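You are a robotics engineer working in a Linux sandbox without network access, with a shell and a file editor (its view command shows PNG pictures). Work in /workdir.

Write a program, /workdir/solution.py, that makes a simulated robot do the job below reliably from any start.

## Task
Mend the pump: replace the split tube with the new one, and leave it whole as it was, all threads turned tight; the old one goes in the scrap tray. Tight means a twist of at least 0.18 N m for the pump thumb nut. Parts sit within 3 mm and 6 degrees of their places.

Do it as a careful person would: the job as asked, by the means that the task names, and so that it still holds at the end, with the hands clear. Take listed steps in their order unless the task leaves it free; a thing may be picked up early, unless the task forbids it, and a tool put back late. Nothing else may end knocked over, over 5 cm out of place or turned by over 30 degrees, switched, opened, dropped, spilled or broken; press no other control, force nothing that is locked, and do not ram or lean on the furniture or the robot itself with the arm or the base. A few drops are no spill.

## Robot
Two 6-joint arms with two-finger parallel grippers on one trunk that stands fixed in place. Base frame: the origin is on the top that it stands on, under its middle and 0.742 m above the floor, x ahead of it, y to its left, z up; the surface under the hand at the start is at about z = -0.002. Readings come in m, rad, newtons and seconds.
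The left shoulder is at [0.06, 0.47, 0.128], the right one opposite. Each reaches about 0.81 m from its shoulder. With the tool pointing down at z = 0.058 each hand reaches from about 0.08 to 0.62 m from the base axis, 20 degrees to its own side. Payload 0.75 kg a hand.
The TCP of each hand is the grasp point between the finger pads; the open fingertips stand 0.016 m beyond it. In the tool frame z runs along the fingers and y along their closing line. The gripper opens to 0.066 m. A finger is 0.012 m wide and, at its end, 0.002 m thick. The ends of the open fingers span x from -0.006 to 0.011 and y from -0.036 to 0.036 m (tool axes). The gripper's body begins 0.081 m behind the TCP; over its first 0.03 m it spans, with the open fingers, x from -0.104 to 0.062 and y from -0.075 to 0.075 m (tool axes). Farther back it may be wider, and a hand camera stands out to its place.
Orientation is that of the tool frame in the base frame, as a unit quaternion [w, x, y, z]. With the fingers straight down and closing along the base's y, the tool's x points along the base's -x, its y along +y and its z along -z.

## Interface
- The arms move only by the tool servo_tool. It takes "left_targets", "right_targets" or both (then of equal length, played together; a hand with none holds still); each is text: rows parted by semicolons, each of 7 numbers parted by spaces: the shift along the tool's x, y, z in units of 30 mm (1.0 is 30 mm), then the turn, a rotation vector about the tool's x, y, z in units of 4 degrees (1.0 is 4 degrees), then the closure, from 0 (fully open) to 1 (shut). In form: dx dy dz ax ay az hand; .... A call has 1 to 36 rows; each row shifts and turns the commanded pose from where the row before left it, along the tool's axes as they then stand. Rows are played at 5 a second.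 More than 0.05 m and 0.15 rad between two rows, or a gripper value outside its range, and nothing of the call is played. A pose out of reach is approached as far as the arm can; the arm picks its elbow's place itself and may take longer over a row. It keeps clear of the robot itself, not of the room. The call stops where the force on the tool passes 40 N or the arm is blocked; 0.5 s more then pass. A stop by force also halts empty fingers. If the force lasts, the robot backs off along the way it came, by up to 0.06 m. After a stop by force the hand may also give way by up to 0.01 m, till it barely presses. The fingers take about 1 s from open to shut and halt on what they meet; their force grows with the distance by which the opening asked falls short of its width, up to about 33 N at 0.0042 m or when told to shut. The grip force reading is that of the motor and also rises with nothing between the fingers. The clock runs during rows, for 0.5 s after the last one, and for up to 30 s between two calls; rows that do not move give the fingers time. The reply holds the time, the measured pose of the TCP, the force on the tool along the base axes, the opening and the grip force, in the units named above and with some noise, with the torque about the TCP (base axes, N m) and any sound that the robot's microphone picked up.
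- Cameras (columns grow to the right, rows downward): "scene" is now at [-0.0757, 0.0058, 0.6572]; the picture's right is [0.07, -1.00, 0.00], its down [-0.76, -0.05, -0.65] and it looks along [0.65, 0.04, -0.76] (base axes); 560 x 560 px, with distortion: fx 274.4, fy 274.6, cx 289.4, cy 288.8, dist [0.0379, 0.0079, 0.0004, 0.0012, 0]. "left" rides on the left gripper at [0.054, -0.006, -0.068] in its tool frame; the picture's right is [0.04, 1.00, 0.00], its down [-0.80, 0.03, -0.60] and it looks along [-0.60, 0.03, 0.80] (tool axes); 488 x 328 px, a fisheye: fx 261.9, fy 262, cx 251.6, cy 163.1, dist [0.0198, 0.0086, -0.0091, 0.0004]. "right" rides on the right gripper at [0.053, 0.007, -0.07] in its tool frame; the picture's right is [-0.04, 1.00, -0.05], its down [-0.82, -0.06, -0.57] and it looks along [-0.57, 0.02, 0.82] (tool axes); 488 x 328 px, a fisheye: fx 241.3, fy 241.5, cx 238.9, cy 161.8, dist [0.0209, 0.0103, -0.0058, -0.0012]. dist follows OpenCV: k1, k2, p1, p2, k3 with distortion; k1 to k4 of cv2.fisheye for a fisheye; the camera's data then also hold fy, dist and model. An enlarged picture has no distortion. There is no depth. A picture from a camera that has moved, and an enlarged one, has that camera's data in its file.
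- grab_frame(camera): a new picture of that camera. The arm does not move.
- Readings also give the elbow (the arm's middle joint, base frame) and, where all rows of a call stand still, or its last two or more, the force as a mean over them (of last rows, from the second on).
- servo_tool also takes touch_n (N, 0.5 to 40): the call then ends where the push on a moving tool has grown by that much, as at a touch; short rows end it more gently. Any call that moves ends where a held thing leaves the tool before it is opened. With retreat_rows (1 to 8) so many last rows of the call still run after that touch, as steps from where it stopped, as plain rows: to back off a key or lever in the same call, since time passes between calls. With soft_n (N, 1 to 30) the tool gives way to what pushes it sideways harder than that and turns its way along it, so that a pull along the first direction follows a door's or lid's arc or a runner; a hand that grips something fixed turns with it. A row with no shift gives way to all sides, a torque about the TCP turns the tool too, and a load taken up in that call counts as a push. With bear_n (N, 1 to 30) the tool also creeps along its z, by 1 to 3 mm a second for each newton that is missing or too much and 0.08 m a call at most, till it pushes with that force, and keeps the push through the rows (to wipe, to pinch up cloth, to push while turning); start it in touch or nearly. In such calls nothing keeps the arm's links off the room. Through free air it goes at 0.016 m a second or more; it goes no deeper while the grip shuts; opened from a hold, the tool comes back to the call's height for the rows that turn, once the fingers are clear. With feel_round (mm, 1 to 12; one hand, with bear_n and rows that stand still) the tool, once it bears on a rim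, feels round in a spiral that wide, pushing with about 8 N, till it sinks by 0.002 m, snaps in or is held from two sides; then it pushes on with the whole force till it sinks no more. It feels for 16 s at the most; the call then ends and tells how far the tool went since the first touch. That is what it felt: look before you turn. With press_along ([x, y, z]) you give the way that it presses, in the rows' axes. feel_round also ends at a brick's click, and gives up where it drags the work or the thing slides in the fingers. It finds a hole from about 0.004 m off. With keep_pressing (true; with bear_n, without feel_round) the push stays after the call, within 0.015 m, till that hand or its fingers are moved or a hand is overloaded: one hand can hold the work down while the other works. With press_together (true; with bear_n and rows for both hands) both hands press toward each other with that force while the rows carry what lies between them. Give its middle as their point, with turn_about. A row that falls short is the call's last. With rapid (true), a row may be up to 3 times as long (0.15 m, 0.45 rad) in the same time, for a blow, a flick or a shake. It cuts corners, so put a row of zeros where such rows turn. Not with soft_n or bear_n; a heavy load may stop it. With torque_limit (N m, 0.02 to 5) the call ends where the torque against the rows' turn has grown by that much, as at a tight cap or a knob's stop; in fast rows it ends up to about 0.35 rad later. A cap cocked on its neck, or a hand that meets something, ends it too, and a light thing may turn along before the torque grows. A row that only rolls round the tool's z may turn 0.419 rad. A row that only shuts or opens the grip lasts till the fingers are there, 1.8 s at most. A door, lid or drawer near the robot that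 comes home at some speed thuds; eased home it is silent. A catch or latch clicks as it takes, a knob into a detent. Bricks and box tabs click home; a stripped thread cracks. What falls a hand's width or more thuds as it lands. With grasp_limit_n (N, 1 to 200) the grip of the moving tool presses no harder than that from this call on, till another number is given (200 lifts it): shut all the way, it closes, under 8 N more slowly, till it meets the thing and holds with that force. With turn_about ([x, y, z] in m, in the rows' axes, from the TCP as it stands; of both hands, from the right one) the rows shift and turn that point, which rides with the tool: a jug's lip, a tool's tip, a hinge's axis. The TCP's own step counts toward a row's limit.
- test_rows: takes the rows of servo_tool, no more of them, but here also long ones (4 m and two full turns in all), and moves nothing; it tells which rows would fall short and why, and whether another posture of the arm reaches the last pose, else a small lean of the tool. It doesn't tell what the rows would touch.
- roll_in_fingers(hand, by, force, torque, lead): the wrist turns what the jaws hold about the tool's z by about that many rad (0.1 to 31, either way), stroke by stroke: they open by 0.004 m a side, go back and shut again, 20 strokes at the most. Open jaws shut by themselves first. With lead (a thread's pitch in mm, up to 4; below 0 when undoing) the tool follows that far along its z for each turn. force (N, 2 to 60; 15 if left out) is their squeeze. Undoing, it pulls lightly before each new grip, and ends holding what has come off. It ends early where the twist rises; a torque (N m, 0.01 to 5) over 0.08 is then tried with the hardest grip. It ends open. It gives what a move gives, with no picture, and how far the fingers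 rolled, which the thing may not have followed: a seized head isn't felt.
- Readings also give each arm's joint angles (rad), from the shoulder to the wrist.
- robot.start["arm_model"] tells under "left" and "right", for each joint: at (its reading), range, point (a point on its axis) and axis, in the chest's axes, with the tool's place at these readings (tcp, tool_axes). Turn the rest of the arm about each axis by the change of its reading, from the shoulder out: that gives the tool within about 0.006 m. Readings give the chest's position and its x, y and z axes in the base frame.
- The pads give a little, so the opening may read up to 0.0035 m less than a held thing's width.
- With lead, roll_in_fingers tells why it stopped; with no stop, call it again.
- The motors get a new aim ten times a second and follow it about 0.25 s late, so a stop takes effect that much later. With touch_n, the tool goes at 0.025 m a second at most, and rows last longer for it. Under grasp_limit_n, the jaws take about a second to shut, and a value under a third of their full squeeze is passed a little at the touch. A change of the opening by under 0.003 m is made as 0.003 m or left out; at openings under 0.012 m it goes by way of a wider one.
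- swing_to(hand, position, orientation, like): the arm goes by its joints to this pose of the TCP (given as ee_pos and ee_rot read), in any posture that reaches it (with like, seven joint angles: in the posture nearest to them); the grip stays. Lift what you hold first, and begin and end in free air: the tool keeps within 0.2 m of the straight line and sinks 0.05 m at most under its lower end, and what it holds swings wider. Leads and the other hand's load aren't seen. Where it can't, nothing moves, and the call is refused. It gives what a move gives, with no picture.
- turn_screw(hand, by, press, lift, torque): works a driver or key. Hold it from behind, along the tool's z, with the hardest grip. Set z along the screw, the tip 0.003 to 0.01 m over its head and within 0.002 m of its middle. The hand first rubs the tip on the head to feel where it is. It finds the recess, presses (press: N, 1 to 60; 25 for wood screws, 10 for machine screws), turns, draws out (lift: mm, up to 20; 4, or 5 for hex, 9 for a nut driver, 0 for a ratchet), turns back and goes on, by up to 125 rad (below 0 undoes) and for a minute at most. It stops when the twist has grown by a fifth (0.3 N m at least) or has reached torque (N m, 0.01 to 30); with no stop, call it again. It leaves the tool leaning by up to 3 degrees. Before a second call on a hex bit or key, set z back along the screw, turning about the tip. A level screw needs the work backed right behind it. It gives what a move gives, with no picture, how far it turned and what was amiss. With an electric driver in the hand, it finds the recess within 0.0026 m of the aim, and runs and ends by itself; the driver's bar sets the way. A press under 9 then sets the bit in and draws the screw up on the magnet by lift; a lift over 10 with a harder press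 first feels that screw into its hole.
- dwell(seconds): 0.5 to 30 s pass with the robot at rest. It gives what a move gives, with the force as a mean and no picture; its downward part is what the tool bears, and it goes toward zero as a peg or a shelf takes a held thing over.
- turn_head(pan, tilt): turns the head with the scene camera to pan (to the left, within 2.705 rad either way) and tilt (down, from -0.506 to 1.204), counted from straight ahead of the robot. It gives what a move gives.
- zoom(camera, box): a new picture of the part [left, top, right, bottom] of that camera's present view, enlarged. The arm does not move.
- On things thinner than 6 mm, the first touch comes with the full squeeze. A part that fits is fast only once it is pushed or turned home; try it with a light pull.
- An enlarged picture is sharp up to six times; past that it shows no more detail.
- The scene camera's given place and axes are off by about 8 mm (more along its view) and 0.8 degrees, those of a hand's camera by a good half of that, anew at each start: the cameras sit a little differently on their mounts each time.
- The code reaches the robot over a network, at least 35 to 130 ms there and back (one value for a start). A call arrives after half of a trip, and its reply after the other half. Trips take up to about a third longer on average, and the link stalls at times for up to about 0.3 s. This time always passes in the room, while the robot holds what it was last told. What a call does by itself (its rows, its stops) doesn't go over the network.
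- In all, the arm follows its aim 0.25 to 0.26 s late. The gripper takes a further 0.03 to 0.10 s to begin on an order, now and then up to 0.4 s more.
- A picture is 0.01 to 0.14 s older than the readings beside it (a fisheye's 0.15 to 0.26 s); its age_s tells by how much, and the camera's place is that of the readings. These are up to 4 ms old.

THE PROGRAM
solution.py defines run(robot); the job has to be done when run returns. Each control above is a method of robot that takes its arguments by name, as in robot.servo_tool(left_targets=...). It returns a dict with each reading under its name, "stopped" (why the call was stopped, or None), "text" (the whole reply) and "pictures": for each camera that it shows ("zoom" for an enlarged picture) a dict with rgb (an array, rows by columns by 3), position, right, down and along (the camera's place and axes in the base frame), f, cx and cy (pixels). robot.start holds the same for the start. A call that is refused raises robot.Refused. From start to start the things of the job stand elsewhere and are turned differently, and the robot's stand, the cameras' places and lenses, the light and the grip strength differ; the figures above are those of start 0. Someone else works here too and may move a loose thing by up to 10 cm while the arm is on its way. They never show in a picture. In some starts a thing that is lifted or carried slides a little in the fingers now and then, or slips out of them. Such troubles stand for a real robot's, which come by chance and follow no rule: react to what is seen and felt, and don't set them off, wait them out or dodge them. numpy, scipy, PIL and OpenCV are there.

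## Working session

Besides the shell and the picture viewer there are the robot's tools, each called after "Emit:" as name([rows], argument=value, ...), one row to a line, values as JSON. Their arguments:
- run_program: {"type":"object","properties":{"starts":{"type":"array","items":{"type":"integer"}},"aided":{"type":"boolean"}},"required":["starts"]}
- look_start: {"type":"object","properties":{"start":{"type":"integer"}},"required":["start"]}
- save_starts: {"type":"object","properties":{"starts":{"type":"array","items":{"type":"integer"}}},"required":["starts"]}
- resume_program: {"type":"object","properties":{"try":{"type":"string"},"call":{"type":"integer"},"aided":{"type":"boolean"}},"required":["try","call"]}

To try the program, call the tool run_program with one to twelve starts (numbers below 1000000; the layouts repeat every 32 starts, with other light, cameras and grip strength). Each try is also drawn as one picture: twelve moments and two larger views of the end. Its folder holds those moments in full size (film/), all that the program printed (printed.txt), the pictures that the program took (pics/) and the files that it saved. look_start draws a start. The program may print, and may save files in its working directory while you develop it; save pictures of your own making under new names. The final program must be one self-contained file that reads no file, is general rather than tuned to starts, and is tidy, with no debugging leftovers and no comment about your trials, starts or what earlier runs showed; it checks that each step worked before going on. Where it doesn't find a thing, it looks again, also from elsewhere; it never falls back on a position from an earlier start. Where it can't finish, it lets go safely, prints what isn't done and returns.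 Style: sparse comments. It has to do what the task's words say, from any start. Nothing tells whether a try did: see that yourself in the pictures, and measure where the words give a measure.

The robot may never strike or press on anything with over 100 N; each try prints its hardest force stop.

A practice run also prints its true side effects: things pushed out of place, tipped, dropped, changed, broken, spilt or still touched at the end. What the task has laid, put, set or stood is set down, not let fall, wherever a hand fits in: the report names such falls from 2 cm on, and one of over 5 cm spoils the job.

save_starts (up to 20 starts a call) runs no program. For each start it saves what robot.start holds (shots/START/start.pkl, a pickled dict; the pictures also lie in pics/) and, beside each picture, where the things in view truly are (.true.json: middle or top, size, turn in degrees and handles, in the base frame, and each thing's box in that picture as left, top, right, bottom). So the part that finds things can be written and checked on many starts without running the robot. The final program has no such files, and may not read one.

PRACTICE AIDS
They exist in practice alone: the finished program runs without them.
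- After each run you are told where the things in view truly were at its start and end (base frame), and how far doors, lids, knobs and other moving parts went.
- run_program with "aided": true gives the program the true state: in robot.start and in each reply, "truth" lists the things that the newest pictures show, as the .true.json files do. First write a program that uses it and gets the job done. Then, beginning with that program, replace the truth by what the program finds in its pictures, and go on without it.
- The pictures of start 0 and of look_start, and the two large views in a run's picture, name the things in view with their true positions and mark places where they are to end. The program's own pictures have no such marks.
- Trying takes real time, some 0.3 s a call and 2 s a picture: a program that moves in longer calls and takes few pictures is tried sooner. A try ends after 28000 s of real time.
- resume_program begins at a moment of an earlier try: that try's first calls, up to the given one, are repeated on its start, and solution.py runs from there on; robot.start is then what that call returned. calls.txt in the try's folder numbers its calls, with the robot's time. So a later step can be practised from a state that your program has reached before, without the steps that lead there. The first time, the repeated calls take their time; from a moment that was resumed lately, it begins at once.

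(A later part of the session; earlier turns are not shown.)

View /tmp/m.png

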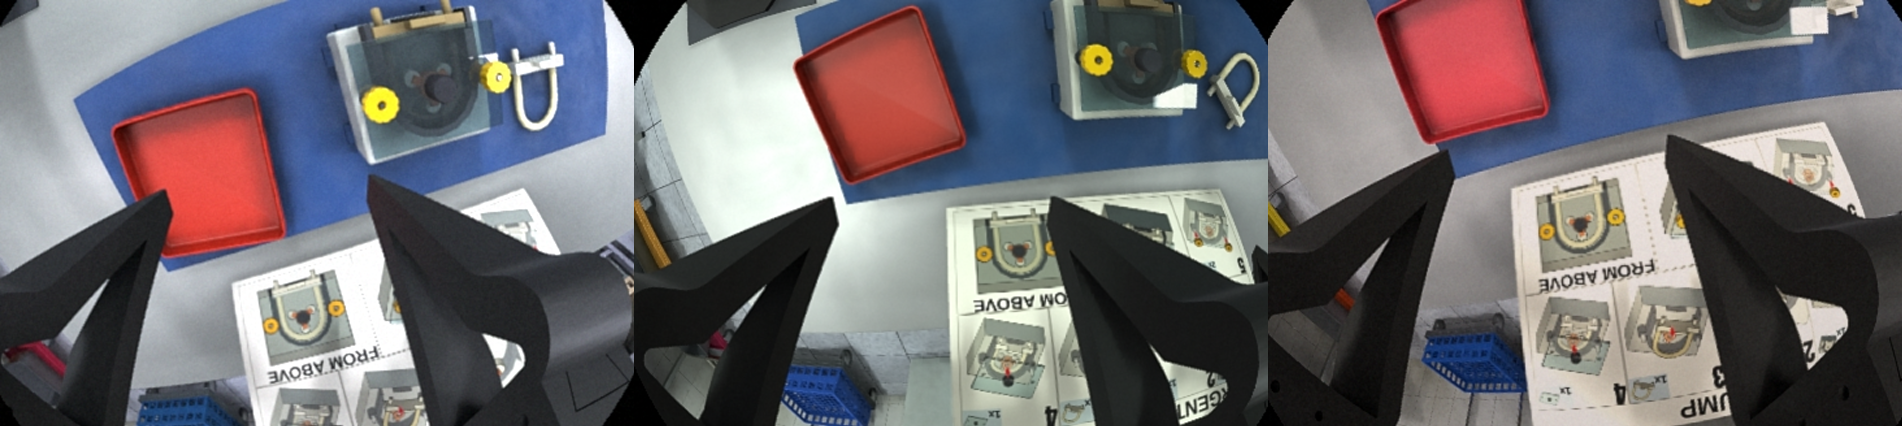

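```bash
cd /workdir && ls dev runs | head -100 && wc -l dev/*.py && cat dev/p1_math.py dev/p2_vision.py
```

```text
dev:
a1.py
a2.py
a3.py
a4.py
a5.py
a6.py
a7.py
a8.py
base.py
build.py
bundle.py
bundle2.py
d005.pkl
d006.pkl
d012.pkl
dfing.pkl
geo.json
geo.py
harness.py
lib.py
p1_math.py
p2_vision.py
p3_shapes.py
p4_arm.py
p5_world.py
plot.py
t1.py
t2.py
t3.py
t4.py
t5.py
t6.py
t7.py
t8.py
t9.py
vis.py

runs:
002_start0
003_start0
004_start0
005_start0
006_start0
006_start15
006_start2
006_start5
006_start6
006_start8
007_start0
007_start8
008_start0
009_start0
010_start0
011_start0
012_start0
012_start2
012_start5
012_start8
013_start0
013_start5
014_start0
014_start2
014_start5
   20 dev/a1.py
   18 dev/a2.py
   11 dev/a3.py
   17 dev/a4.py
    6 dev/a5.py
   40 dev/a6.py
   12 dev/a7.py
   17 dev/a8.py
  107 dev/base.py
   19 dev/build.py
   53 dev/bundle.py
   66 dev/bundle2.py
   69 dev/geo.py
   62 dev/harness.py
   21 dev/lib.py
   91 dev/p1_math.py
  218 dev/p2_vision.py
   80 dev/p3_shapes.py
  207 dev/p4_arm.py
  148 dev/p5_world.py
   20 dev/plot.py
   17 dev/t1.py
   40 dev/t2.py
   29 dev/t3.py
   12 dev/t4.py
   53 dev/t5.py
   27 dev/t6.py
   38 dev/t7.py
   99 dev/t8.py
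   24 dev/t9.py
  169 dev/vis.py
 1810 total
"""Replace the tube of a roller pump: nuts off, cover off, tubes swapped, cover on, nuts tight."""
import cv2
import numpy as np
from scipy.optimize import least_squares
from scipy.spatial import ConvexHull
from scipy.spatial.transform import Rotation

MM = 1e-3
DEG = np.pi / 180
DOWN = np.diag([-1.0, 1.0, -1.0])


class Trouble(Exception):
    """A step did not work."""


# ---------------------------------------------------------------- poses

def pose(R=None, p=(0, 0, 0)):
    T = np.eye(4)
    if R is not None:
        T[:3, :3] = R
    T[:3, 3] = p
    return T


def shift(x=0.0, y=0.0, z=0.0):
    return pose(None, (x, y, z))


def rotv(v):
    return cv2.Rodrigues(np.array(v, float))[0]


def logr(T):
    return Rotation.from_matrix(T[:3, :3]).as_rotvec()


def rz(angle):
    return rotv([0, 0, angle])


def inv(T):
    return pose(T[:3, :3].T, -T[:3, :3].T @ T[:3, 3])


def apply(T, points):
    return np.asarray(points) @ T[:3, :3].T + T[:3, 3]


def twist(x):
    return pose(rotv(x[3:6]), x[:3])


def untwist(T):
    return np.r_[T[:3, 3], logr(T)]


def nudged(T, x):
    return pose(rotv(x[3:6]) @ T[:3, :3], T[:3, 3] + x[:3])


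def miss(goal, T):
    return np.r_[goal[:3, 3] - T[:3, 3], logr(goal[:3, :3] @ T[:3, :3].T)]


def norm(v):
    return np.linalg.norm(v, axis=-1)


def unit(v):
    return v / np.maximum(norm(v), 1e-12)[..., None]


def wrap(angle):
    return (angle + np.pi) % (2 * np.pi) - np.pi


def yaw_of(T):
    return np.arctan2(T[1, 0], T[0, 0])


def tilt_of(T):
    return np.arccos(np.clip(T[2, 2], -1, 1))


def spread(side, up, tilt, turn):
    """Standard deviations of a pose, given in mm and degrees."""
    return np.array([side * MM, side * MM, up * MM, tilt * DEG, tilt * DEG, turn * DEG])


# ---------------------------------------------------------------- fitting shapes to pictures

class Solid:
    """Convex hull of some points, grown by a rounding radius."""

    def __init__(self, points, radius, colour, weight=1.0, alpha=1.0):
        self.v, self.r = np.array(points, float), radius
        self.colour, self.weight, self.alpha = np.array(colour, float), weight, alpha
        hull = ConvexHull(self.v)
        eq = hull.equations
        edges = np.array([(*np.delete(corners, k), f, g)
                          for f, (corners, others) in enumerate(zip(hull.simplices, hull.neighbors))
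                          for k, g in enumerate(others) if f < g and eq[f, :3] @ eq[g, :3] < 0.9999])
        self.ends, self.sides = edges[:, :2], eq[edges[:, 2:], :3]
        eq = eq[np.unique(np.round(eq[:, :3], 4) + 0.0, axis=0, return_index=True)[1]]
        self.n, self.d = eq[:, :3], eq[:, 3] - radius
        self.centre = self.v.mean(0)
        self.reach = norm(self.v - self.centre).max() + 2 * radius

    def hit(self, eye, rays):
        to = self.centre - eye
        near = np.flatnonzero(to @ to - (rays @ to) ** 2 < self.reach ** 2)
        slope = rays[near] @ self.n.T
        t = -(self.n @ eye + self.d) / np.where(np.abs(slope) < 1e-12, 1e-12, slope)
        enter = np.where(slope < 0, t, -np.inf)
        ok = (enter.max(1) < np.where(slope < 0, np.inf, t).min(1)) & (enter.max(1) > 0)
        return near[ok], enter[ok].max(1), self.n[enter[ok].argmax(1)]

    def outline(self, eye, pitch):
        a, b = self.v[self.ends[:, 0]], self.v[self.ends[:, 1]]
        front = np.einsum('ekj,ej->ek', self.sides, eye - a) > self.r
        rim = front[:, 0] != front[:, 1]
        crease = front.all(1) & ((self.sides[:, 0] * self.sides[:, 1]).sum(1) < 0.6)
        e = np.flatnonzero(rim | crease)
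        arc = np.r_[0, np.cumsum(norm(unit(a[e] - eye) - unit(b[e] - eye)))]
        at = np.interp(np.arange(pitch / 2, arc[-1] - 1e-9, pitch), arc, np.arange(len(arc)))
        e = e[at.astype(int)]
        points = a[e] + at[:, None] % 1 * (b - a)[e]
        mid = unit(self.sides[e].sum(1))
        out = unit(np.cross((b - a)[e], points - eye))
        out *= np.where((out * mid).sum(1) < 0, -1, 1)[:, None]
        self.tag = np.c_[e, at % 1]  # DEV
        return points + self.r * np.where(rim[e, None], out, mid), out, np.where(rim[e], 1, 0.3) * self.weight


def camera_pose(picture):
    U, _, V = np.linalg.svd(np.column_stack([picture['right'], picture['down'], picture['along']]))
    return pose(U @ V, picture['position'])


def lens_pixels(picture, xy):
    xy = np.asarray(xy, float)
    r, k = np.maximum(norm(xy), 1e-9), picture.get('dist')
    if k is None:
        gain = np.ones_like(r)
    elif picture.get('model') == 'fisheye':
        t = np.arctan(r)
        gain = t * (1 + k[0] * t ** 2 + k[1] * t ** 4 + k[2] * t ** 6 + k[3] * t ** 8) / r
    else:
        gain = 1 + k[0] * r ** 2 + k[1] * r ** 4
    return xy * gain[..., None] * [picture['f'], picture.get('fy', picture['f'])] + [picture['cx'], picture['cy']]


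class View:
    """An enlarged picture, which is a plain pinhole view."""

    def __init__(self, picture):
        self.rgb, self.f = np.ascontiguousarray(picture['rgb']), picture['f']
        self.c = np.array([picture['cx'], picture['cy']])
        self.size = np.array(self.rgb.shape[1::-1])
        self.told = camera_pose(picture)
        self.blurred = {}

    def pixels(self, points):
        return points[..., :2] / np.maximum(points[..., 2:], 1e-4) * self.f + self.c

    def rays(self, uv):
        return unit(np.concatenate([(uv - self.c) / self.f, np.ones(np.shape(uv)[:-1] + (1,))], -1))

    def sample(self, uv, blur):
        if blur not in self.blurred:
            self.blurred[blur] = cv2.GaussianBlur(self.rgb.astype(np.float32), (0, 0), blur)
        return cv2.remap(self.blurred[blur], uv.astype(np.float32), None, cv2.INTER_LINEAR,
                         borderMode=cv2.BORDER_REPLICATE)


def trace(view, shapes, poses, uv):
    """Expected colour and depth at some pixels; the poses are in the camera's frame."""
    rays = view.rays(uv)
    depth, colour = np.full(len(rays), 9.0), np.full((len(rays), 3), 165.0)
    for opaque in (True, False):
        for shape, T in zip(shapes, poses):
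            eye, local, up = inv(T)[:3, 3], rays @ T[:3, :3], view.told[2, :3] @ T[:3, :3]
            for solid in shape:
                if (solid.alpha == 1) != opaque:
                    continue
                k, t, n = solid.hit(eye, local)
                ok = t < depth[k]
                lit = solid.colour * (0.72 + 0.28 * np.clip(n[ok] @ up, 0, 1))[:, None]
                colour[k[ok]] += solid.alpha * (lit - colour[k[ok]])
                if opaque:
                    depth[k[ok]] = t[ok]
    return colour, depth


class Edges:
    """Points on the visible edges of the wanted shapes, with the colour step expected across each."""

    def __init__(self, view, shapes, poses, wanted, pitch=4.0):
        rows = []
        for i in wanted:
            T = poses[i]
            for solid in shapes[i]:
                if solid.weight:
                    P, N, w = solid.outline(inv(T)[:3, 3], pitch / view.f)
                    rows.append(np.c_[P, N, apply(T, P), N @ T[:2, :3].T, w, np.full(len(P), i)])
                    rows[-1] = np.c_[rows[-1], np.full(len(P), shapes[i].index(solid)), solid.tag]  # DEV
        A = np.vstack(rows)
        uv = view.pixels(A[:, 6:9])
        inside = (A[:, 8] > 0.01) & (uv > 3).all(1) & (uv < view.size - 4).all(1)
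        A, uv = A[inside], uv[inside]
        n, k, far = unit(A[:, 9:11]), len(A), norm(A[:, 6:9])
        colour, depth = trace(view, shapes, poses, np.r_[uv + 2.5 * n, uv - 2.0 * n])
        step = colour[:k] - colour[k:]
        ok = (np.minimum(depth[:k], depth[k:] + 6 * MM) > far * (1 - 5 / view.f) - 2 * MM) & (norm(step) > 22)
        if ok.sum() < 12:
            raise Trouble('nothing of it is in view')
        self.view, self.P, self.N, self.shape = view, A[ok, :3], A[ok, 3:6], A[ok, 12].astype(int)
        self.step, self.contrast = unit(step[ok]), norm(step[ok])
        self.w = A[ok, 11] * np.clip(self.contrast / 70, 0, 1)
        self.found = np.zeros(ok.sum())
        self.tag = A[ok, 13:]  # DEV

    def project(self, poses):
        T = np.array(poses)[self.shape]
        points = np.einsum('nij,nj->ni', T[:, :3, :3], self.P) + T[:, :3, 3]
        return self.view.pixels(points), unit(np.einsum('nij,nj->ni', T[:, :2, :3], self.N))

    def match(self, uv, n, reach, blur):
        """How far along its normal each edge lies in the picture, and how clearly it shows."""
        d = max(0.5, blur / 2)
        s = np.arange(-int(reach / d) - 2, int(reach / d) + 3) * d
        line = uv[:, None] + s[None, :, None] * n[:, None]
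        beside = n[:, None, ::-1] * [1, -1] * 1.5 * max(1, blur)
        values = sum(self.view.sample(line + k * beside, blur) for k in (-1, 0, 1)) / 3
        slope = (values[:, 2:] - values[:, :-2]) * 1.25 * np.hypot(blur, 1.0) / d
        g = np.einsum('nkc,nc->nk', slope, self.step)
        g *= np.clip(g / (norm(slope) + 1e-6), 0, 1)
        mid = g[:, 1:-1]
        strength = np.maximum(mid, 0) / (0.5 * self.contrast[:, None])
        peak = (mid >= g[:, 2:]) & (mid > g[:, :-2]) & (mid > 7)
        merit = peak * strength / (1 + strength) * np.exp(-(s[2:-2] / reach) ** 2)
        i, k = np.arange(len(uv)), merit.argmax(1)
        a, b, c = g[i, k], g[i, k + 1], g[i, k + 2]
        off = s[k + 2] + d * np.clip(0.5 * (a - c) / np.minimum(a - 2 * b + c, -1e-6), -0.5, 0.5)
        return off, peak[i, k] * np.clip(2 * strength[i, k] - 0.2, 0, 1)

    def slide(self, poses, reach, turns=(0,), growths=(1,)):
        """The shift, turn and growth in the picture that match best: its score and the moved points."""
        uv, n = self.project(poses)
        k = 3 if reach < 45 else 4
        small = cv2.GaussianBlur(self.view.rgb.astype(np.float32), (0, 0), 0.8 * k)[::k, ::k]
        G = np.concatenate([cv2.Sobel(small, -1, 1, 0), cv2.Sobel(small, -1, 0, 1)], 2) / 8
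        G /= norm(G)[..., None] + 8
        d = np.arange(-int(reach / k) - 1, int(reach / k) + 2)
        size = [cv2.getOptimalDFTSize(v + len(d)) for v in G.shape[:2]]
        spectrum = np.fft.rfft2(G, size, (0, 1))
        expected = np.c_[self.step * n[:, :1], self.step * n[:, 1:]] * (self.w / self.w.sum())[:, None]
        mid, best = uv.mean(0), (-1, uv)
        for turn in turns:
            for growth in growths:
                moved = (uv - mid) @ rz(turn)[:2, :2].T * growth + mid
                p = np.round(moved / k).astype(int)
                stamp = np.zeros(size + [6], np.float32)
                np.add.at(stamp, (p[:, 1] % size[0], p[:, 0] % size[1]), expected)
                score = np.fft.irfft2((spectrum * np.fft.rfft2(stamp, axes=(0, 1)).conj()).sum(2), size)[np.ix_(d, d)]
                y, x = np.unravel_index(score.argmax(), score.shape)
                if score[y, x] > best[0]:
                    best = (score[y, x], moved + [d[x] * k, d[y] * k])
        return best

    def score(self, shapes=None):
        w = self.w if shapes is None else self.w * np.isin(self.shape, shapes)
        return w @ self.found / (w.sum() + 2)


def fit(view, shapes, place, wanted, size, search=0, turns=(0,), growths=(1,)):
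    """Fit x, which has a unit normal prior; place(x) gives the poses of the shapes in the camera's frame."""
    x, eye = np.zeros(size), np.eye(size)

    def linearise():
        uv, n = edges.project(place(x))
        return uv, n, np.stack([(edges.project(place(x + 1e-3 * d))[0] - uv) / 1e-3 for d in eye], -1)

    stages = [(10, 2.0), (6, 1.2), (3, 0.7), (2.5, 0.7)]
    if search:
        edges = Edges(view, shapes, place(x), wanted)
        goal = edges.slide(place(x), search, turns, growths)[1]
        for _ in range(3):
            uv, _, J = linearise()
            J = J.reshape(-1, size)
            x += np.linalg.solve(2 * J.T @ J / len(J) + eye, 2 * J.T @ (goal - uv).ravel() / len(J) - x)
        stages.insert(0, (16, 3.0))
    for reach, blur in stages:
        edges = Edges(view, shapes, place(x), wanted)
        _, n, J = linearise()
        J = np.einsum('nk,nkj->nj', n, J)
        for _ in range(3):
            off, seen = edges.match(*edges.project(place(x)), reach, blur)
            dx = np.zeros(size)
            for width in (1, 0.5, 0.3, 0.3):
                w = edges.w * seen / (1 + ((off - J @ dx) / (width * reach)) ** 2) ** 2 * 0.6 / reach
                dx = np.linalg.solve(J.T @ (w[:, None] * J) + eye, J.T @ (w * off) - x)
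                edges.found = seen * (np.abs(off - J @ dx) < 1.6)
            x += dx
    return x, edges
```

```bash
cd /workdir && cat dev/p3_shapes.py dev/p4_arm.py dev/geo.json
```

```text
# ---------------------------------------------------------------- shapes (mm, at nominal size)

GREY, DARK, BLUE, BLACK = (215, 215, 220), (62, 62, 74), (62, 92, 160), (45, 45, 48)
YELLOW, WHITE, CREAM, TAN = (255, 235, 80), (245, 245, 248), (250, 245, 225), (205, 175, 125)
ORANGE, BROWN, RED = (235, 125, 85), (175, 125, 70), (215, 60, 65)


def box(x, y, z, r, colour, **more):
    x, y, z = ((min(v) + r, max(v) - r) for v in (x, y, z))
    return [(a, b, c) for a in x for b in y for c in z], r, colour, more


def rod(a, b, radius, r, colour, sides=24, **more):
    a, b = np.array(a, float), np.array(b, float)
    w = unit(b - a)
    u = unit(np.cross(w, [0, 0, 1] if abs(w[2]) < 0.9 else [1, 0, 0]))
    t = np.arange(sides)[:, None] * 2 * np.pi / sides
    ring = (radius - r) * (1 + (np.pi / sides) ** 2 / 3) * (np.cos(t) * u + np.sin(t) * np.cross(w, u))
    return np.r_[a + r * w + ring, b - r * w + ring], r, colour, more


def build(plan, scale=1.0):
    return [Solid(np.array(p) * MM * scale, r * MM * scale, colour, **more) for p, r, colour, more in plan]


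def pump_plan():
    """Origin on the top face under the rotor, x through the studs, y from the tube's bar to its bend."""
    plan = [box((-g.bx, g.bx), (-g.by, g.by), (-g.bh, 0), g.br, GREY),
            box((-g.lx, g.lx), (-g.by - 0.2, -g.by + 3), (g.lz0, g.lz1), 0, (30, 85, 130), weight=0.5),
            box((-g.sx, g.sx), (g.sy0, g.sy1), (-0.5, g.sh), 0.5, DARK)]
    for m in (-1, 1):
        plan += [box((m * g.wi, m * g.wo), (g.wy, 1), (-0.5, g.wh), 0.5, DARK),
                 box((m * g.ci, m * g.co), (g.cy, g.cy1), (-0.5, g.wh), 0.5, DARK),
                 rod((m * 52, 0, 0), (m * 52, 0, g.ph), g.pr, 0.3, DARK),
                 rod((m * 52, 0, g.ph), (m * 52, 0, g.sth), g.str, 0.5, (190, 190, 200), 12, weight=0.6)]
    plan.append(rod((0, 0, 0), (0, 0, g.hh), g.hr, 0.5, ORANGE))
    for a in np.array([90, 210, 330]) * DEG:
        x, y = g.rr * np.cos(a), g.rr * np.sin(a)
        spoke = np.array(box((0, g.arm), (-g.aw, g.aw), (g.rh, g.hh), 0, ORANGE)[0]) @ rz(a).T
        plan += [rod((x, y, 0), (x, y, g.rh), g.rro, 0.5, GREY, 12, weight=0), (spoke, 0, ORANGE, dict(weight=0))]
    for k in range(8):
        plan.append(([(r * np.cos(a), r * np.sin(a), z) for a in (k * np.pi / 8, (k + 1) * np.pi / 8)
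                      for r in (g.ai, g.ao) for z in (0, g.wh)], 0, DARK, {}))
    return plan


def board_plan():
    return [box((-334, 334), (-102, 139), (-61, -50), 0.5, BLUE, weight=0)]


def cover_plan():
    return [box((-g.cx, g.cx), (g.cyf, g.cyb), (0, g.ct), 0, (70, 90, 98), alpha=0.62),
            rod((0, 0, g.ct - 1.2), (0, 0, g.kh), g.kr, 1.2, (58, 56, 72))]


def nut_plan():
    return [rod((0, 0, g.n0), (0, 0, g.nh), g.nr, 0.8, YELLOW),
            rod((0, 0, 0), (0, 0, g.n0), g.nc, 0, YELLOW, weight=0.3)]


def tube_plan(bar, hose):
    plan = [box((-g.tx, g.tx), (g.ty0, g.ty1), (0, g.th), 0.8, bar),
            box((-g.ax, g.ax), (g.ay0, g.ay1), (g.th - 0.8, g.ah), 0.8, bar)]
    bend = [(g.ux * np.cos(a), g.uy + g.ux * np.sin(a), g.uz) for a in np.arange(9) * np.pi / 8]
    path = [(g.ux, g.ty1, g.uz)] + bend + [(-g.ux, g.ty1, g.uz)]
    plan += [rod(a, b, g.ur, 0, hose, 12) for a, b in zip(path, path[1:])]
    return plan + [rod((m * g.zx, g.ty0, g.zz), (m * g.zx, g.zy, g.zz), g.zr, 0.5, bar, 12) for m in (-1, 1)]


def fingers_plan(gap):
    plan = []
    for m in (-1, 1):
        wedge = [(x, y, 16) for x in (-2.38, 7.63) for y in (-0.06, 1.52)]
        wedge += [(-25.39, 6.39, -48), (-25.39, 30.8, -48), (15.42, 3.97, -24), (15.42, 19.81, -24)]
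        root = box((-17, 21), (6, 40), (-75, -22), 0, BLACK)[0]
        plan += [((np.array(points) + [0, gap / MM / 2, 0]) * [1, m, 1], 0, BLACK, dict(weight=weight))
                 for points, weight in ((wedge, 1), (root, 0))]
    return plan


# ---------------------------------------------------------------- arms

JOINTS = [0, 1, 3, 4, 5, 6]
FULL_GAP = 0.066
TIP = 0.016


class Link:
    """The robot, with its latest readings."""

    def __init__(self, robot):
        self.robot, self.last = robot, robot.start

    def __call__(self, name, **arguments):
        try:
            reply = getattr(self.robot, name)(**arguments)
        except self.robot.Refused as refusal:
            raise Trouble(f'{name} was refused: {refusal}')
        if 'left_ee_pos' in reply:
            self.last = reply
        return reply


class Chain:
    def __init__(self, model, chest):
        self.at = np.array(model['at'])[JOINTS]
        self.point = np.array(model['point'])[JOINTS] + chest
        self.axis = unit(np.array(model['axis'])[JOINTS])
        axes = Rotation.from_matrix(np.array(model['tool_axes']).T).as_matrix()
        self.home = pose(axes, np.array(model['tcp']) + chest)
        self.shoulder = self.point[1]
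        self.wrist = apply(inv(self.home), self.point[4])
        self.sense = np.sign(self.axis[5] @ axes[:, 2])
        self.axis[5], self.point[5] = self.sense * axes[:, 2], self.home[:3, 3]

    def forward(self, q):
        T, axes, points = np.eye(4), [], []
        for axis, point, angle in zip(self.axis, self.point, q - self.at):
            axes.append(T[:3, :3] @ axis)
            points.append(apply(T, point))
            R = rotv(axis * angle)
            T = T @ pose(R, point - R @ point)
        T = T @ self.home
        return T, np.vstack([np.cross(axes, T[:3, 3] - np.array(points)).T, np.array(axes).T])

    def stretch(self, T):
        return norm(apply(T, self.wrist) - self.shoulder)

    def inverse(self, T, q=None):
        fresh = q is None
        if fresh:
            now, then = (apply(P, self.wrist) - self.shoulder for P in (T, self.home))
            swing = wrap(np.arctan2(now[1], now[0]) - np.arctan2(then[1], then[0]))
            q = np.array([self.at[0] + swing * self.axis[0, 2], 0.3, 1.3, 0, 1.5, 0])
            F, J = self.forward(q)
            q[5] = wrap(yaw_of(T) - yaw_of(F)) * np.sign(J[5, 5])
        for _ in range(40):
            F, J = self.forward(q)
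            error = miss(T, F)
            if np.abs(error).max() < 1e-6:
                break
            d = np.linalg.solve(J.T @ J + 1e-6 * np.eye(6), J.T @ error)
            q = q + d * min(1, 0.25 / max(np.abs(d).max(), 1e-9))
        return wrap(q) if fresh else q


class Arm:
    """One arm. Its poses are true ones: the readings corrected by what its camera has seen."""

    # How far each joint's command has to lead before the joint follows, backward and forward (rad).
    LEAD = np.array([[-5, -18, -5, -2, -2, -4], [5, 3, 5, 2, 2, 4]]) * 1e-3
    STRETCH = 0.597

    def __init__(self, link, side):
        start = link.last
        self.link, self.side, self.sign = link, side, 1 if side == 'left' else -1
        self.chain = Chain(start['arm_model'][side], np.array(start['chest position']))
        self.lens = start['pictures'][side]
        self.told_mount = inv(self.read()) @ camera_pose(self.lens)
        self.mount = self.told_mount
        self.offsets, self.base, self.fix = np.zeros(6), np.zeros(6), np.zeros(6)
        self.aim = self.joints()
        self.closure = 0.0

    def reading(self, name):
        return self.link.last[f'{self.side}_{name}']

    def read(self):
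        w, x, y, z = self.reading('ee_rot')
        return pose(Rotation.from_quat([x, y, z, w]).as_matrix(), self.reading('ee_pos'))

    def gap(self):
        return self.reading('finger_gap')

    def joints(self):
        q = np.array(self.reading('joint angles'))[JOINTS]
        T, J = self.chain.forward(q)
        w = np.array([100, 100, 100, 1, 1, 1])
        return q + np.linalg.solve(J.T @ (w[:, None] * J) + np.eye(6), J.T @ (w * miss(self.read(), T)))

    def pose(self, q=None):
        q = self.joints() if q is None else q
        return nudged(self.chain.forward(q + self.offsets)[0], self.base + self.fix)

    def camera(self):
        return self.pose() @ self.mount

    def solve(self, T, near=None):
        T = nudged(T, -self.base - self.fix)
        over = max(0.0, self.chain.stretch(T) - self.STRETCH)
        T[:3, 3] -= over * unit(apply(T, self.chain.wrist) - self.chain.shoulder) * [1.1, 1.1, 0]
        if near is not None:
            return self.chain.inverse(T, near + self.offsets) - self.offsets
        return wrap(self.chain.inverse(T) - self.offsets)

    def facing(self, p, turn=0.0):
        """Fingers down at a point, with the wrist turned that far from its middle."""
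        d = np.asarray(p) - self.chain.shoulder
        return pose(rz(np.arctan2(d[1], d[0]) - turn) @ DOWN, p)

    def turned(self):
        return self.chain.sense * (self.joints() + self.offsets)[5]

    def reaches(self, T, stretch=0.59):
        return 0.17 < self.chain.stretch(T) < stretch and abs(self.solve(T)[5]) < 2.85

    def send(self, aims, **options):
        """Play joint aims as rows of tool steps."""
        steps, q = [], self.aim
        for aim in aims:
            d = untwist(inv(self.chain.forward(q)[0]) @ self.chain.forward(aim)[0])
            count = int(max(norm(d[:3]) / 0.045, norm(d[3:]) / (0.14 if (aim - q)[:5].any() else 0.41))) + 1
            steps += [q + (aim - q) * (k + 1) / count for k in range(count)]
            q = aim
        for first in range(0, len(steps), 36):
            rows, T = [], self.chain.forward(self.aim)[0]
            for aim in steps[first:first + 36]:
                N = self.chain.forward(aim)[0]
                row = np.r_[untwist(inv(T) @ N) / np.repeat([0.03, 4 * DEG], 3), self.closure]
                rows.append(' '.join(f'{v:.5f}' for v in row))
                T = N
            reply = self.link('servo_tool', **{f'{self.side}_targets': ';'.join(rows)}, **options)
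            self.aim = aim
            if reply['stopped'] or 'out of reach' in reply['text']:
                self.aim = self.joints()
                raise Trouble(f"the {self.side} arm stopped: {reply['stopped'] or 'out of reach'}")

    def go(self, *goals, step=0.035, turn=0.13, rest=1):
        """Straight lines through the goals, each joint led by its friction."""
        q, T = self.joints(), self.pose()
        lead, aims = self.aim - q, []
        for goal in goals:
            begin, end = q, self.solve(goal)
            angle = max(norm(miss(goal, T)[3:]), abs(end[5] - q[5]) + abs(end[0] - q[0]) * (abs(end[5] - q[5]) > 1.5))
            count = int(max(norm(goal[:3, 3] - T[:3, 3]) / step, angle / turn)) + 1
            for t in np.arange(1, count + 1) / count:
                blend = begin + t * (end - begin)
                following = self.solve(pose(self.pose(blend)[:3, :3], (T + t * (goal - T))[:3, 3]), blend)
                wish = np.where(following > q, self.LEAD[1], self.LEAD[0])
                lead = lead + (wish - lead) * np.clip(np.abs(following - q) / 0.002, 0, 1)
                q = following
                aims.append(q + lead)
            T = goal
        self.send(aims + aims[-1:] * rest)

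    def step(self, dq):
        q = self.joints()
        lead = self.aim - q
        lead = np.where(dq > 0, np.maximum(lead, self.LEAD[1]), np.minimum(lead, self.LEAD[0]))
        aim = np.where(np.abs(dq) > 0.0012, q + dq + lead, self.aim)
        count = int(np.abs(aim - self.aim).max() / 0.025) + 1
        self.send([self.aim + (aim - self.aim) * (k + 1) / count for k in range(count)])

    def settle(self, goal, side=0.6 * MM, up=1.0 * MM, tilt=1.2 * DEG, turn=0.6 * DEG, tries=8):
        """Bring the fingertips to their place, moving as few of the coarse joints as will do."""
        tip = shift(z=TIP)

        def excess(e):
            return max(norm(e[:2]) / side, abs(e[2]) / up, norm(e[3:5]) / tilt, abs(e[5]) / turn)

        for left in range(tries, -1, -1):
            error = miss(goal @ tip, self.pose() @ tip)
            debug('settle', error / spread(1, 1, 1, 1), (self.aim - self.joints()) * 1e3)  # DEV
            if excess(error) < 1 or not left:
                return excess(error) < 1
            T, J = self.chain.forward(self.joints() + self.offsets)
            J[:3] += np.cross(J[3:].T, T[:3, 2] * TIP).T
            w = 1 / np.array([side / 5, side / 5, up / 2, tilt, tilt, turn / 2])
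            for free in ([3, 4, 5], [1, 3, 4, 5], [0, 1, 3, 4, 5], [0, 1, 2, 3, 4, 5]):
                dq = np.zeros(6)
                dq[free] = np.linalg.lstsq(w[:, None] * J[:, free], w * error, rcond=None)[0]
                if excess(error - J @ dq) < 0.85:
                    break
            self.step(dq)

    def roll(self, angle):
        self.send([self.aim + np.eye(6)[5] * self.chain.sense * angle])

    def roll_to(self, angle):
        self.roll(angle - self.chain.sense * self.aim[5])

    def grip(self, gap, **options):
        self.closure = float(np.clip(1 - gap / FULL_GAP, 0, 1))
        self.send([self.aim] * 3, **options)
        return self.gap()


{"bx": 64.882, "by": 60.049, "bh": 51.315, "br": 3, "wi": 33.876, "wo": 46.323, "wh": 18.43, "wy": -43.393, "ci": 39.758, "co": 46.326, "cy": -59.283, "ch": 17.578, "wr": 0.5, "sx": 18.462, "sy0": -59.328, "sy1": -55.605, "sh": 8.486, "stud": 52, "pr": 8.321, "ph": 17.974, "str": 2.664, "sth": 37.355, "cx": 63.114, "cyf": -47.288, "cyb": 46.21, "ct": 4.471, "kr": 11.008, "kh": 18.827, "krr": 1.2, "cz": 18.58, "nr": 12.874, "nh": 13.313, "n0": 3.465, "nc": 8, "nrr": 0.8, "nz": 22.3, "nhole": 3.6, "tx": 39.76, "ty0": -55.781, "ty1": -42.872, "th": 17.273, "tr": 0.548, "ax": 14.728, "ay0": -55.787, "ay1": -49.588, "ah": 31.155, "ux": 30.594, "uz": 4.532, "ur": 4.496, "uy": 0.045, "zr": 3.615, "zy": -70.562, "zz": 7.326, "zx": 30.653, "rr": 16.5, "rro": 7, "rh": 14, "hr": 11.0, "hh": 16.448, "kx": 40, "ky": 37, "kw": 10, "kd": 8, "kz": 11, "fxa": -2.378, "fxb": 7.627, "fy0": -0.063, "fy1": 1.525, "fia": -16.757, "fib": 15.421, "fiy": 3.973, "foa": -11, "fob": 11, "foy": 19.81, "lz0": -2.213, "lz1": -22.493, "lx": 62.511, "ai": 33.324, "ao": 43.66, "cy1": -40.672, "arm": 17, "aw": 3, "tz": 0, "ncr": 0.8}
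```

```bash
cd /workdir && cat dev/p5_world.py dev/harness.py dev/build.py dev/lib.py
```

```text
# ---------------------------------------------------------------- what is where

class Part:
    """A thing with a shape. Its holder is an arm, the pump, or nothing."""

    def __init__(self, name, plan, holder=None):
        self.name, self.plan, self.holder = name, plan, holder
        self.local, self.shape = None, build(plan)

    def pose(self):
        return self.holder.pose() @ self.local if self.holder else self.local

    def put(self, holder, T=None):
        T = self.pose() if T is None else T
        self.holder, self.local = holder, inv(holder.pose()) @ T if holder else T

    def corners(self):
        return np.vstack([solid.v for solid in self.shape])


class Head:
    def __init__(self, link):
        self.side, self.lens = 'scene', link.last['pictures']['scene']
        self.place, self.fix = camera_pose(self.lens), np.zeros(6)
        self.mount = np.eye(4)

    def pose(self):
        return nudged(self.place, self.fix)

    def camera(self):
        return self.pose()


class World:
    def __init__(self, robot):
        self.link = Link(robot)
        self.head, self.left, self.right = Head(self.link), Arm(self.link, 'left'), Arm(self.link, 'right')
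        self.arms = [self.left, self.right]
        self.pump = Part('pump', pump_plan() + board_plan())
        self.cover = Part('cover', cover_plan(), self.pump)
        self.nuts = [Part(f'{side} nut', nut_plan(), self.pump) for side in ('left', 'right')]
        self.old = Part('split tube', tube_plan(TAN, BROWN), self.pump)
        self.new = Part('new tube', tube_plan(WHITE, CREAM))
        self.parts = [self.pump, self.cover, *self.nuts, self.old, self.new]
        self.resize(1.03)

    def resize(self, scale):
        self.scale, self.mm = scale, scale * MM
        self.seats = {self.cover: shift(z=g.cz * self.mm), self.old: shift(), self.new: shift()}
        self.seats.update({nut: shift(m * 52 * self.mm, 0, g.nz * self.mm) for nut, m in zip(self.nuts, (-1, 1))})
        for part in self.parts:
            part.shape = build(part.plan, scale)
            if part.holder is self.pump:
                part.local = self.seats[part]

    def zoom(self, eye, points, margin=0.05):
        """An enlarged picture that shows these points as far as the camera does."""
        P = apply(inv(eye.camera()), points)
        xy = np.clip(P[:, :2] / np.maximum(P[:, 2:], 0.01), [-1.1, -0.7], [1.1, 0.7])
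        low, high = xy.min(0) - margin, xy.max(0) + margin
        mid, half = (low + high) / 2, np.clip((high - low) / 2, 0.05, 0.8)
        c = lens_pixels(eye.lens, mid + half * np.array([[-1, -1], [-1, 1], [1, -1], [1, 1]]))
        height, width = eye.lens['rgb'].shape[:2]
        frame = np.clip([c[:2, 0].max(), c[::2, 1].max(), c[2:, 0].min(), c[1::2, 1].min()], 0, [width, height] * 2)
        return View(self.link('zoom', camera=eye.side, box=[int(round(v)) for v in frame])['pictures']['zoom'])

    def picture(self, eye, parts, margin=0.05):
        points = [apply(part.pose(), solid.v) for part in parts for solid in part.shape if solid.weight]
        return self.zoom(eye, np.vstack(points), margin)

    def measure(self, eye, view, loose, sway, also=(), **search):
        """Fit the loose parts (each with its spread) and the camera (with its sway) to a picture."""
        parts = [part for part in self.parts if part.local is not None]
        shapes = [part.shape for part in parts] + [build(fingers_plan(arm.gap())) for arm in self.arms]
        rest = {other: other.pose() for other in self.arms}
        bare = nudged(eye.pose(), -eye.fix)
        sigma = np.array([sway, *loose.values()])

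        def locals_of(x):
            return {part: part.local @ twist(d) for part, d in zip(loose, (x.reshape(-1, 6) * sigma)[1:])}

        def place(x):
            moved, frames = locals_of(x), {**rest, None: np.eye(4), eye: nudged(bare, x[:6] * sway)}
            for part in parts:
                frames[part] = frames[part.holder] @ moved.get(part, part.local)
            to_camera = inv(frames[eye] @ eye.mount)
            return [to_camera @ frames[thing] for thing in parts + self.arms]

        wanted = {part: parts.index(part) for part in (*loose, *also)}
        x, edges = fit(view, shapes, place, list(wanted.values()), sigma.size, **search)
        sight = Sight(eye, x[:6] * sway, locals_of(x), edges.score(), {p: edges.score([i]) for p, i in wanted.items()})
        debug_fit(self, sight, edges, place(x), x.reshape(-1, 6) * sigma)  # DEV
        return sight

    def calibrate_mount(self, arm):
        """Find the hand camera's true place from the open fingers in its picture."""
        tips = [(x, y, z) for x in (-0.02, 0.015) for y in (-0.04, 0.04) for z in (-0.01, 0.025)]
        view = self.zoom(arm, apply(arm.pose(), tips))
        sigma = spread(2.5, 5, 0.25, 0.25)
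        x, edges = fit(view, [build(fingers_plan(arm.gap()))], lambda x: [inv(arm.told_mount @ twist(x * sigma))],
                       [0], 6, search=40, growths=(0.88, 0.94, 1, 1.06, 1.12))
        debug('mount', arm.side, edges.score(), x * sigma / spread(1, 1, 1, 1))  # DEV
        if edges.score() > 0.6:
            arm.mount = arm.told_mount @ twist(x * sigma)
        return edges.score() > 0.6

    def calibrate(self, sights):
        """Joint offsets, the pump's place and the parts' size from several views of the pump."""
        first, sigma = self.pump.local, np.r_[np.array([1, 0.7, 0.7, 3, 2, 4]) * DEG, [2 * MM] * 3]
        errors = {self.left: slice(5, 14), self.right: slice(14, 23), self.head: slice(23, 29)}

        def adopt(x):
            self.pump.local = nudged(first, np.r_[x[:3] * 0.03, 0, 0, x[3] * 0.1])
            self.head.place = camera_pose(self.head.lens) @ twist(x[errors[self.head]] * spread(5, 9, 0.5, 0.5))
            for arm in self.arms:
                arm.offsets, arm.base[:3] = np.split(x[errors[arm]] * sigma, [6])
            return 1.03 + 0.04 * x[4]

        def residuals(x):
            scale, out = adopt(x), [x]
            for eye, q, T in sights:
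                seen = self.pump.local @ pose(T[:3, :3], T[:3, 3] * scale)
                if eye is self.head:
                    pump = self.head.place @ inv(seen) @ self.pump.local
                    out.append(miss(pump, self.pump.local) / spread(1.5, 1.5, 0.5, 0.2))
                else:
                    out.append(miss(seen @ inv(eye.mount), eye.pose(q)) / spread(0.6, 0.6, 0.3, 0.2))
            return np.concatenate(out)

        for eye in errors:
            eye.fix = np.zeros(6)
        solution = least_squares(residuals, np.zeros(29), loss='soft_l1', max_nfev=30, ftol=1e-4)
        self.resize(adopt(solution.x))
        debug('calibrated', self.scale, self.left.offsets / DEG, self.right.offsets / DEG, self.pump.local[:3, 3] * 1e3, 'res', np.abs(solution.fun[29:]).reshape(-1, 6).max(1))  # DEV


class Sight:
    """The result of one fit, which counts once it is accepted."""

    def __init__(self, eye, fix, places, score, scores):
        self.eye, self.fix, self.places, self.score, self.scores = eye, fix, places, score, scores

    def accept(self):
        self.eye.fix = self.fix
        for part, local in self.places.items():
            part.local = local



# ================= DEV HARNESS
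import pickle, os, traceback, time
np.set_printoptions(precision=1, suppress=True, linewidth=200)
DEV = dict(rec=None, n=0)
class Rec:
    def __init__(s, robot):
        s.robot=robot; s.start=robot.start; s.Refused=robot.Refused; s.log=[('start',{},robot.start)]; s.calls=0; s.truth={}; s.t=0
        s.take(robot.start)
    def take(s,r):
        d={}
        for t in r.get('truth',[]):
            if 'centre' in t: d.setdefault(t['name'],[]).append(t)
        s.truth.update(d); s.fresh=d; s.t=r.get('time_s',s.t)
    def __getattr__(s,n):
        def f(**k):
            r=getattr(s.robot,n)(**k); s.calls+=1
            s.log.append((n,k,r)); s.take(r)
            if r.get('stopped'): debug('STOPPED',n,r['stopped'])
            ex=extra(r)
            if ex and n!='zoom': debug('REPLY',n,ex)
            return r
        return f
def extra(r): return {k:v for k,v in r.items() if not(k.startswith(('left_','right_','chest','head pan','left joints allow','right joints allow')) or k in('stopped','text','time_s','truth','pictures','arm_model'))}
def debug(*a):
    R=DEV['rec']
    print(f'[{R.calls} {R.t:.0f}s]' if R else '',*[('%.3f'%x if isinstance(x,float) else x) for x in a],flush=True)
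def overlay(edges,poses,k=2):
    im=cv2.resize(edges.view.rgb,None,fx=k,fy=k,interpolation=cv2.INTER_CUBIC)[...,::-1].copy()
    for p,f in zip(edges.project(poses)[0],edges.found):
        cv2.circle(im,tuple(int(v) for v in np.round(np.clip((p+.5)*k-.5,-1e4,1e4)*16)),22,(0,255,0) if f>0.3 else (0,0,255),-1,cv2.LINE_AA,4)
    return im
def debug_fit(w,sight,edges,poses,d):
    DEV['n']+=1; R=DEV['rec']; DEV['last']=(edges,poses)
    if DEV.get('quiet'): return
    U=spread(1,1,1,1)
    debug('fit',DEV['n'],sight.eye.side,'%.2f'%sight.score,'cam',d[0]/U,*['%s %.2f %s'%(p.name,s,d[1+list(sight.places).index(p)]/U if p in sight.places else '') for p,s in sight.scores.items()])
    if R:
        os.makedirs('fits',exist_ok=True); cv2.imwrite(f"fits/{DEV['n']:03d}.jpg",overlay(edges,poses))
        parts=[p for p in w.parts if p.local is not None]
        R.log.append(('fit',dict(n=DEV['n'],eye=sight.eye.side,poses=poses,names=[p.name for p in parts],holders=[getattr(p.holder,'side',getattr(p.holder,'name',None)) for p in parts],gaps=[a.gap() for a in w.arms],scale=w.scale,scores={p.name:s for p,s in sight.scores.items()}),{}))
def truth(*names):
    R=DEV['rec']
    for n in names: debug('TRUTH',n,[(t['centre'],t['yaw'],t['tilt'],t['foot_top_z']) for t in R.fresh.get(n,[])])
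def checkpoint(w,name):
    R=DEV['rec']; w.link.robot=None
    pickle.dump((w,R.calls,DEV['n']),open(f'ck_{name}.pkl','wb')); w.link.robot=R
    debug('CHECKPOINT',name)
def restore(path):
    w,calls,DEV['n']=pickle.load(open(path,'rb')); R=DEV['rec']; R.calls=calls; w.link.robot=R
    return w
def run(robot):
    import sys,types
    m=sys.modules.setdefault(World.__module__,types.ModuleType(World.__module__))
    for k,v in list(globals().items()):
        if isinstance(v,type) and not hasattr(m,k): setattr(m,k,v)
    R=DEV['rec']=Rec(robot); t=time.time()
    try: trial(R)
    except Exception: traceback.print_exc(file=sys.stdout)
    finally:
        pickle.dump(R.log,open('log.pkl','wb'))
        debug('real time %.0f cpu %.0f'%(time.time()-t,time.process_time()))
import sys,json,glob
def core(dev=True):
    s=''.join(open(f).read() for f in sorted(glob.glob('/workdir/dev/p[0-9]_*.py')))
    if dev:
        if 'g.bx' in s: s+='import types\ng=types.SimpleNamespace(**%r)\n'%json.load(open('/workdir/dev/geo.json'))
        return s+open('/workdir/dev/harness.py').read()
    return ''.join(l for l in s.splitlines(True) if '# DEV' not in l).rstrip()+'\n'
if __name__=='__main__':
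    if sys.argv[1]=='final': s=core(False)
    else:
        s=core()+open(sys.argv[1]).read()
        s+='''
_run=run
def run(robot):
    import contextlib
    with open('debug.txt','w') as f, contextlib.redirect_stdout(f): _run(robot)
    print(''.join(l[:160]+'\\n' for l in open('debug.txt').read().splitlines()[-2:]))
'''
    compile(s,'solution.py','exec'); open('/workdir/solution.py','w').write(s)
import sys; sys.path.insert(0,'/workdir/dev')
import build as _b
exec(_b.core())
import json,glob
def fits_of(run):
    L=pickle.load(open(f'/workdir/runs/{run}/log.pkl','rb')); out=[]
    for n,k,r in L:
        if n=='zoom': last=r['pictures']['zoom']
        if n=='fit': out.append(dict(k,pic=last,run=run))
    return out
PLANS={'pump':lambda:pump_plan()+board_plan(),'cover':lambda:cover_plan(),'left nut':lambda:nut_plan(),'right nut':lambda:nut_plan(),'split tube':lambda:tube_plan(TAN,BROWN),'new tube':lambda:tube_plan(WHITE,CREAM),'tray':lambda:tray_plan()}
def sheet(ims,cols,path='/tmp/m.png',size=None):
    if size: ims=[cv2.resize(i,(size,size*i.shape[0]//i.shape[1]),interpolation=cv2.INTER_AREA) for i in ims]
    while len(ims)%cols: ims.append(ims[0]*0)
    cv2.imwrite(path,np.vstack([np.hstack(ims[i:i+cols]) for i in range(0,len(ims),cols)]))
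def shot_truth(s):
    f=glob.glob(f'/workdir/shots/{s}/pics/*scene.true.json'); T=json.load(open(f[0])); T=T if isinstance(T,list) else T.get('things',T)
    d={}
    for t in T:
        if 'centre' in t: d.setdefault(t['name'],t)
    return d
```

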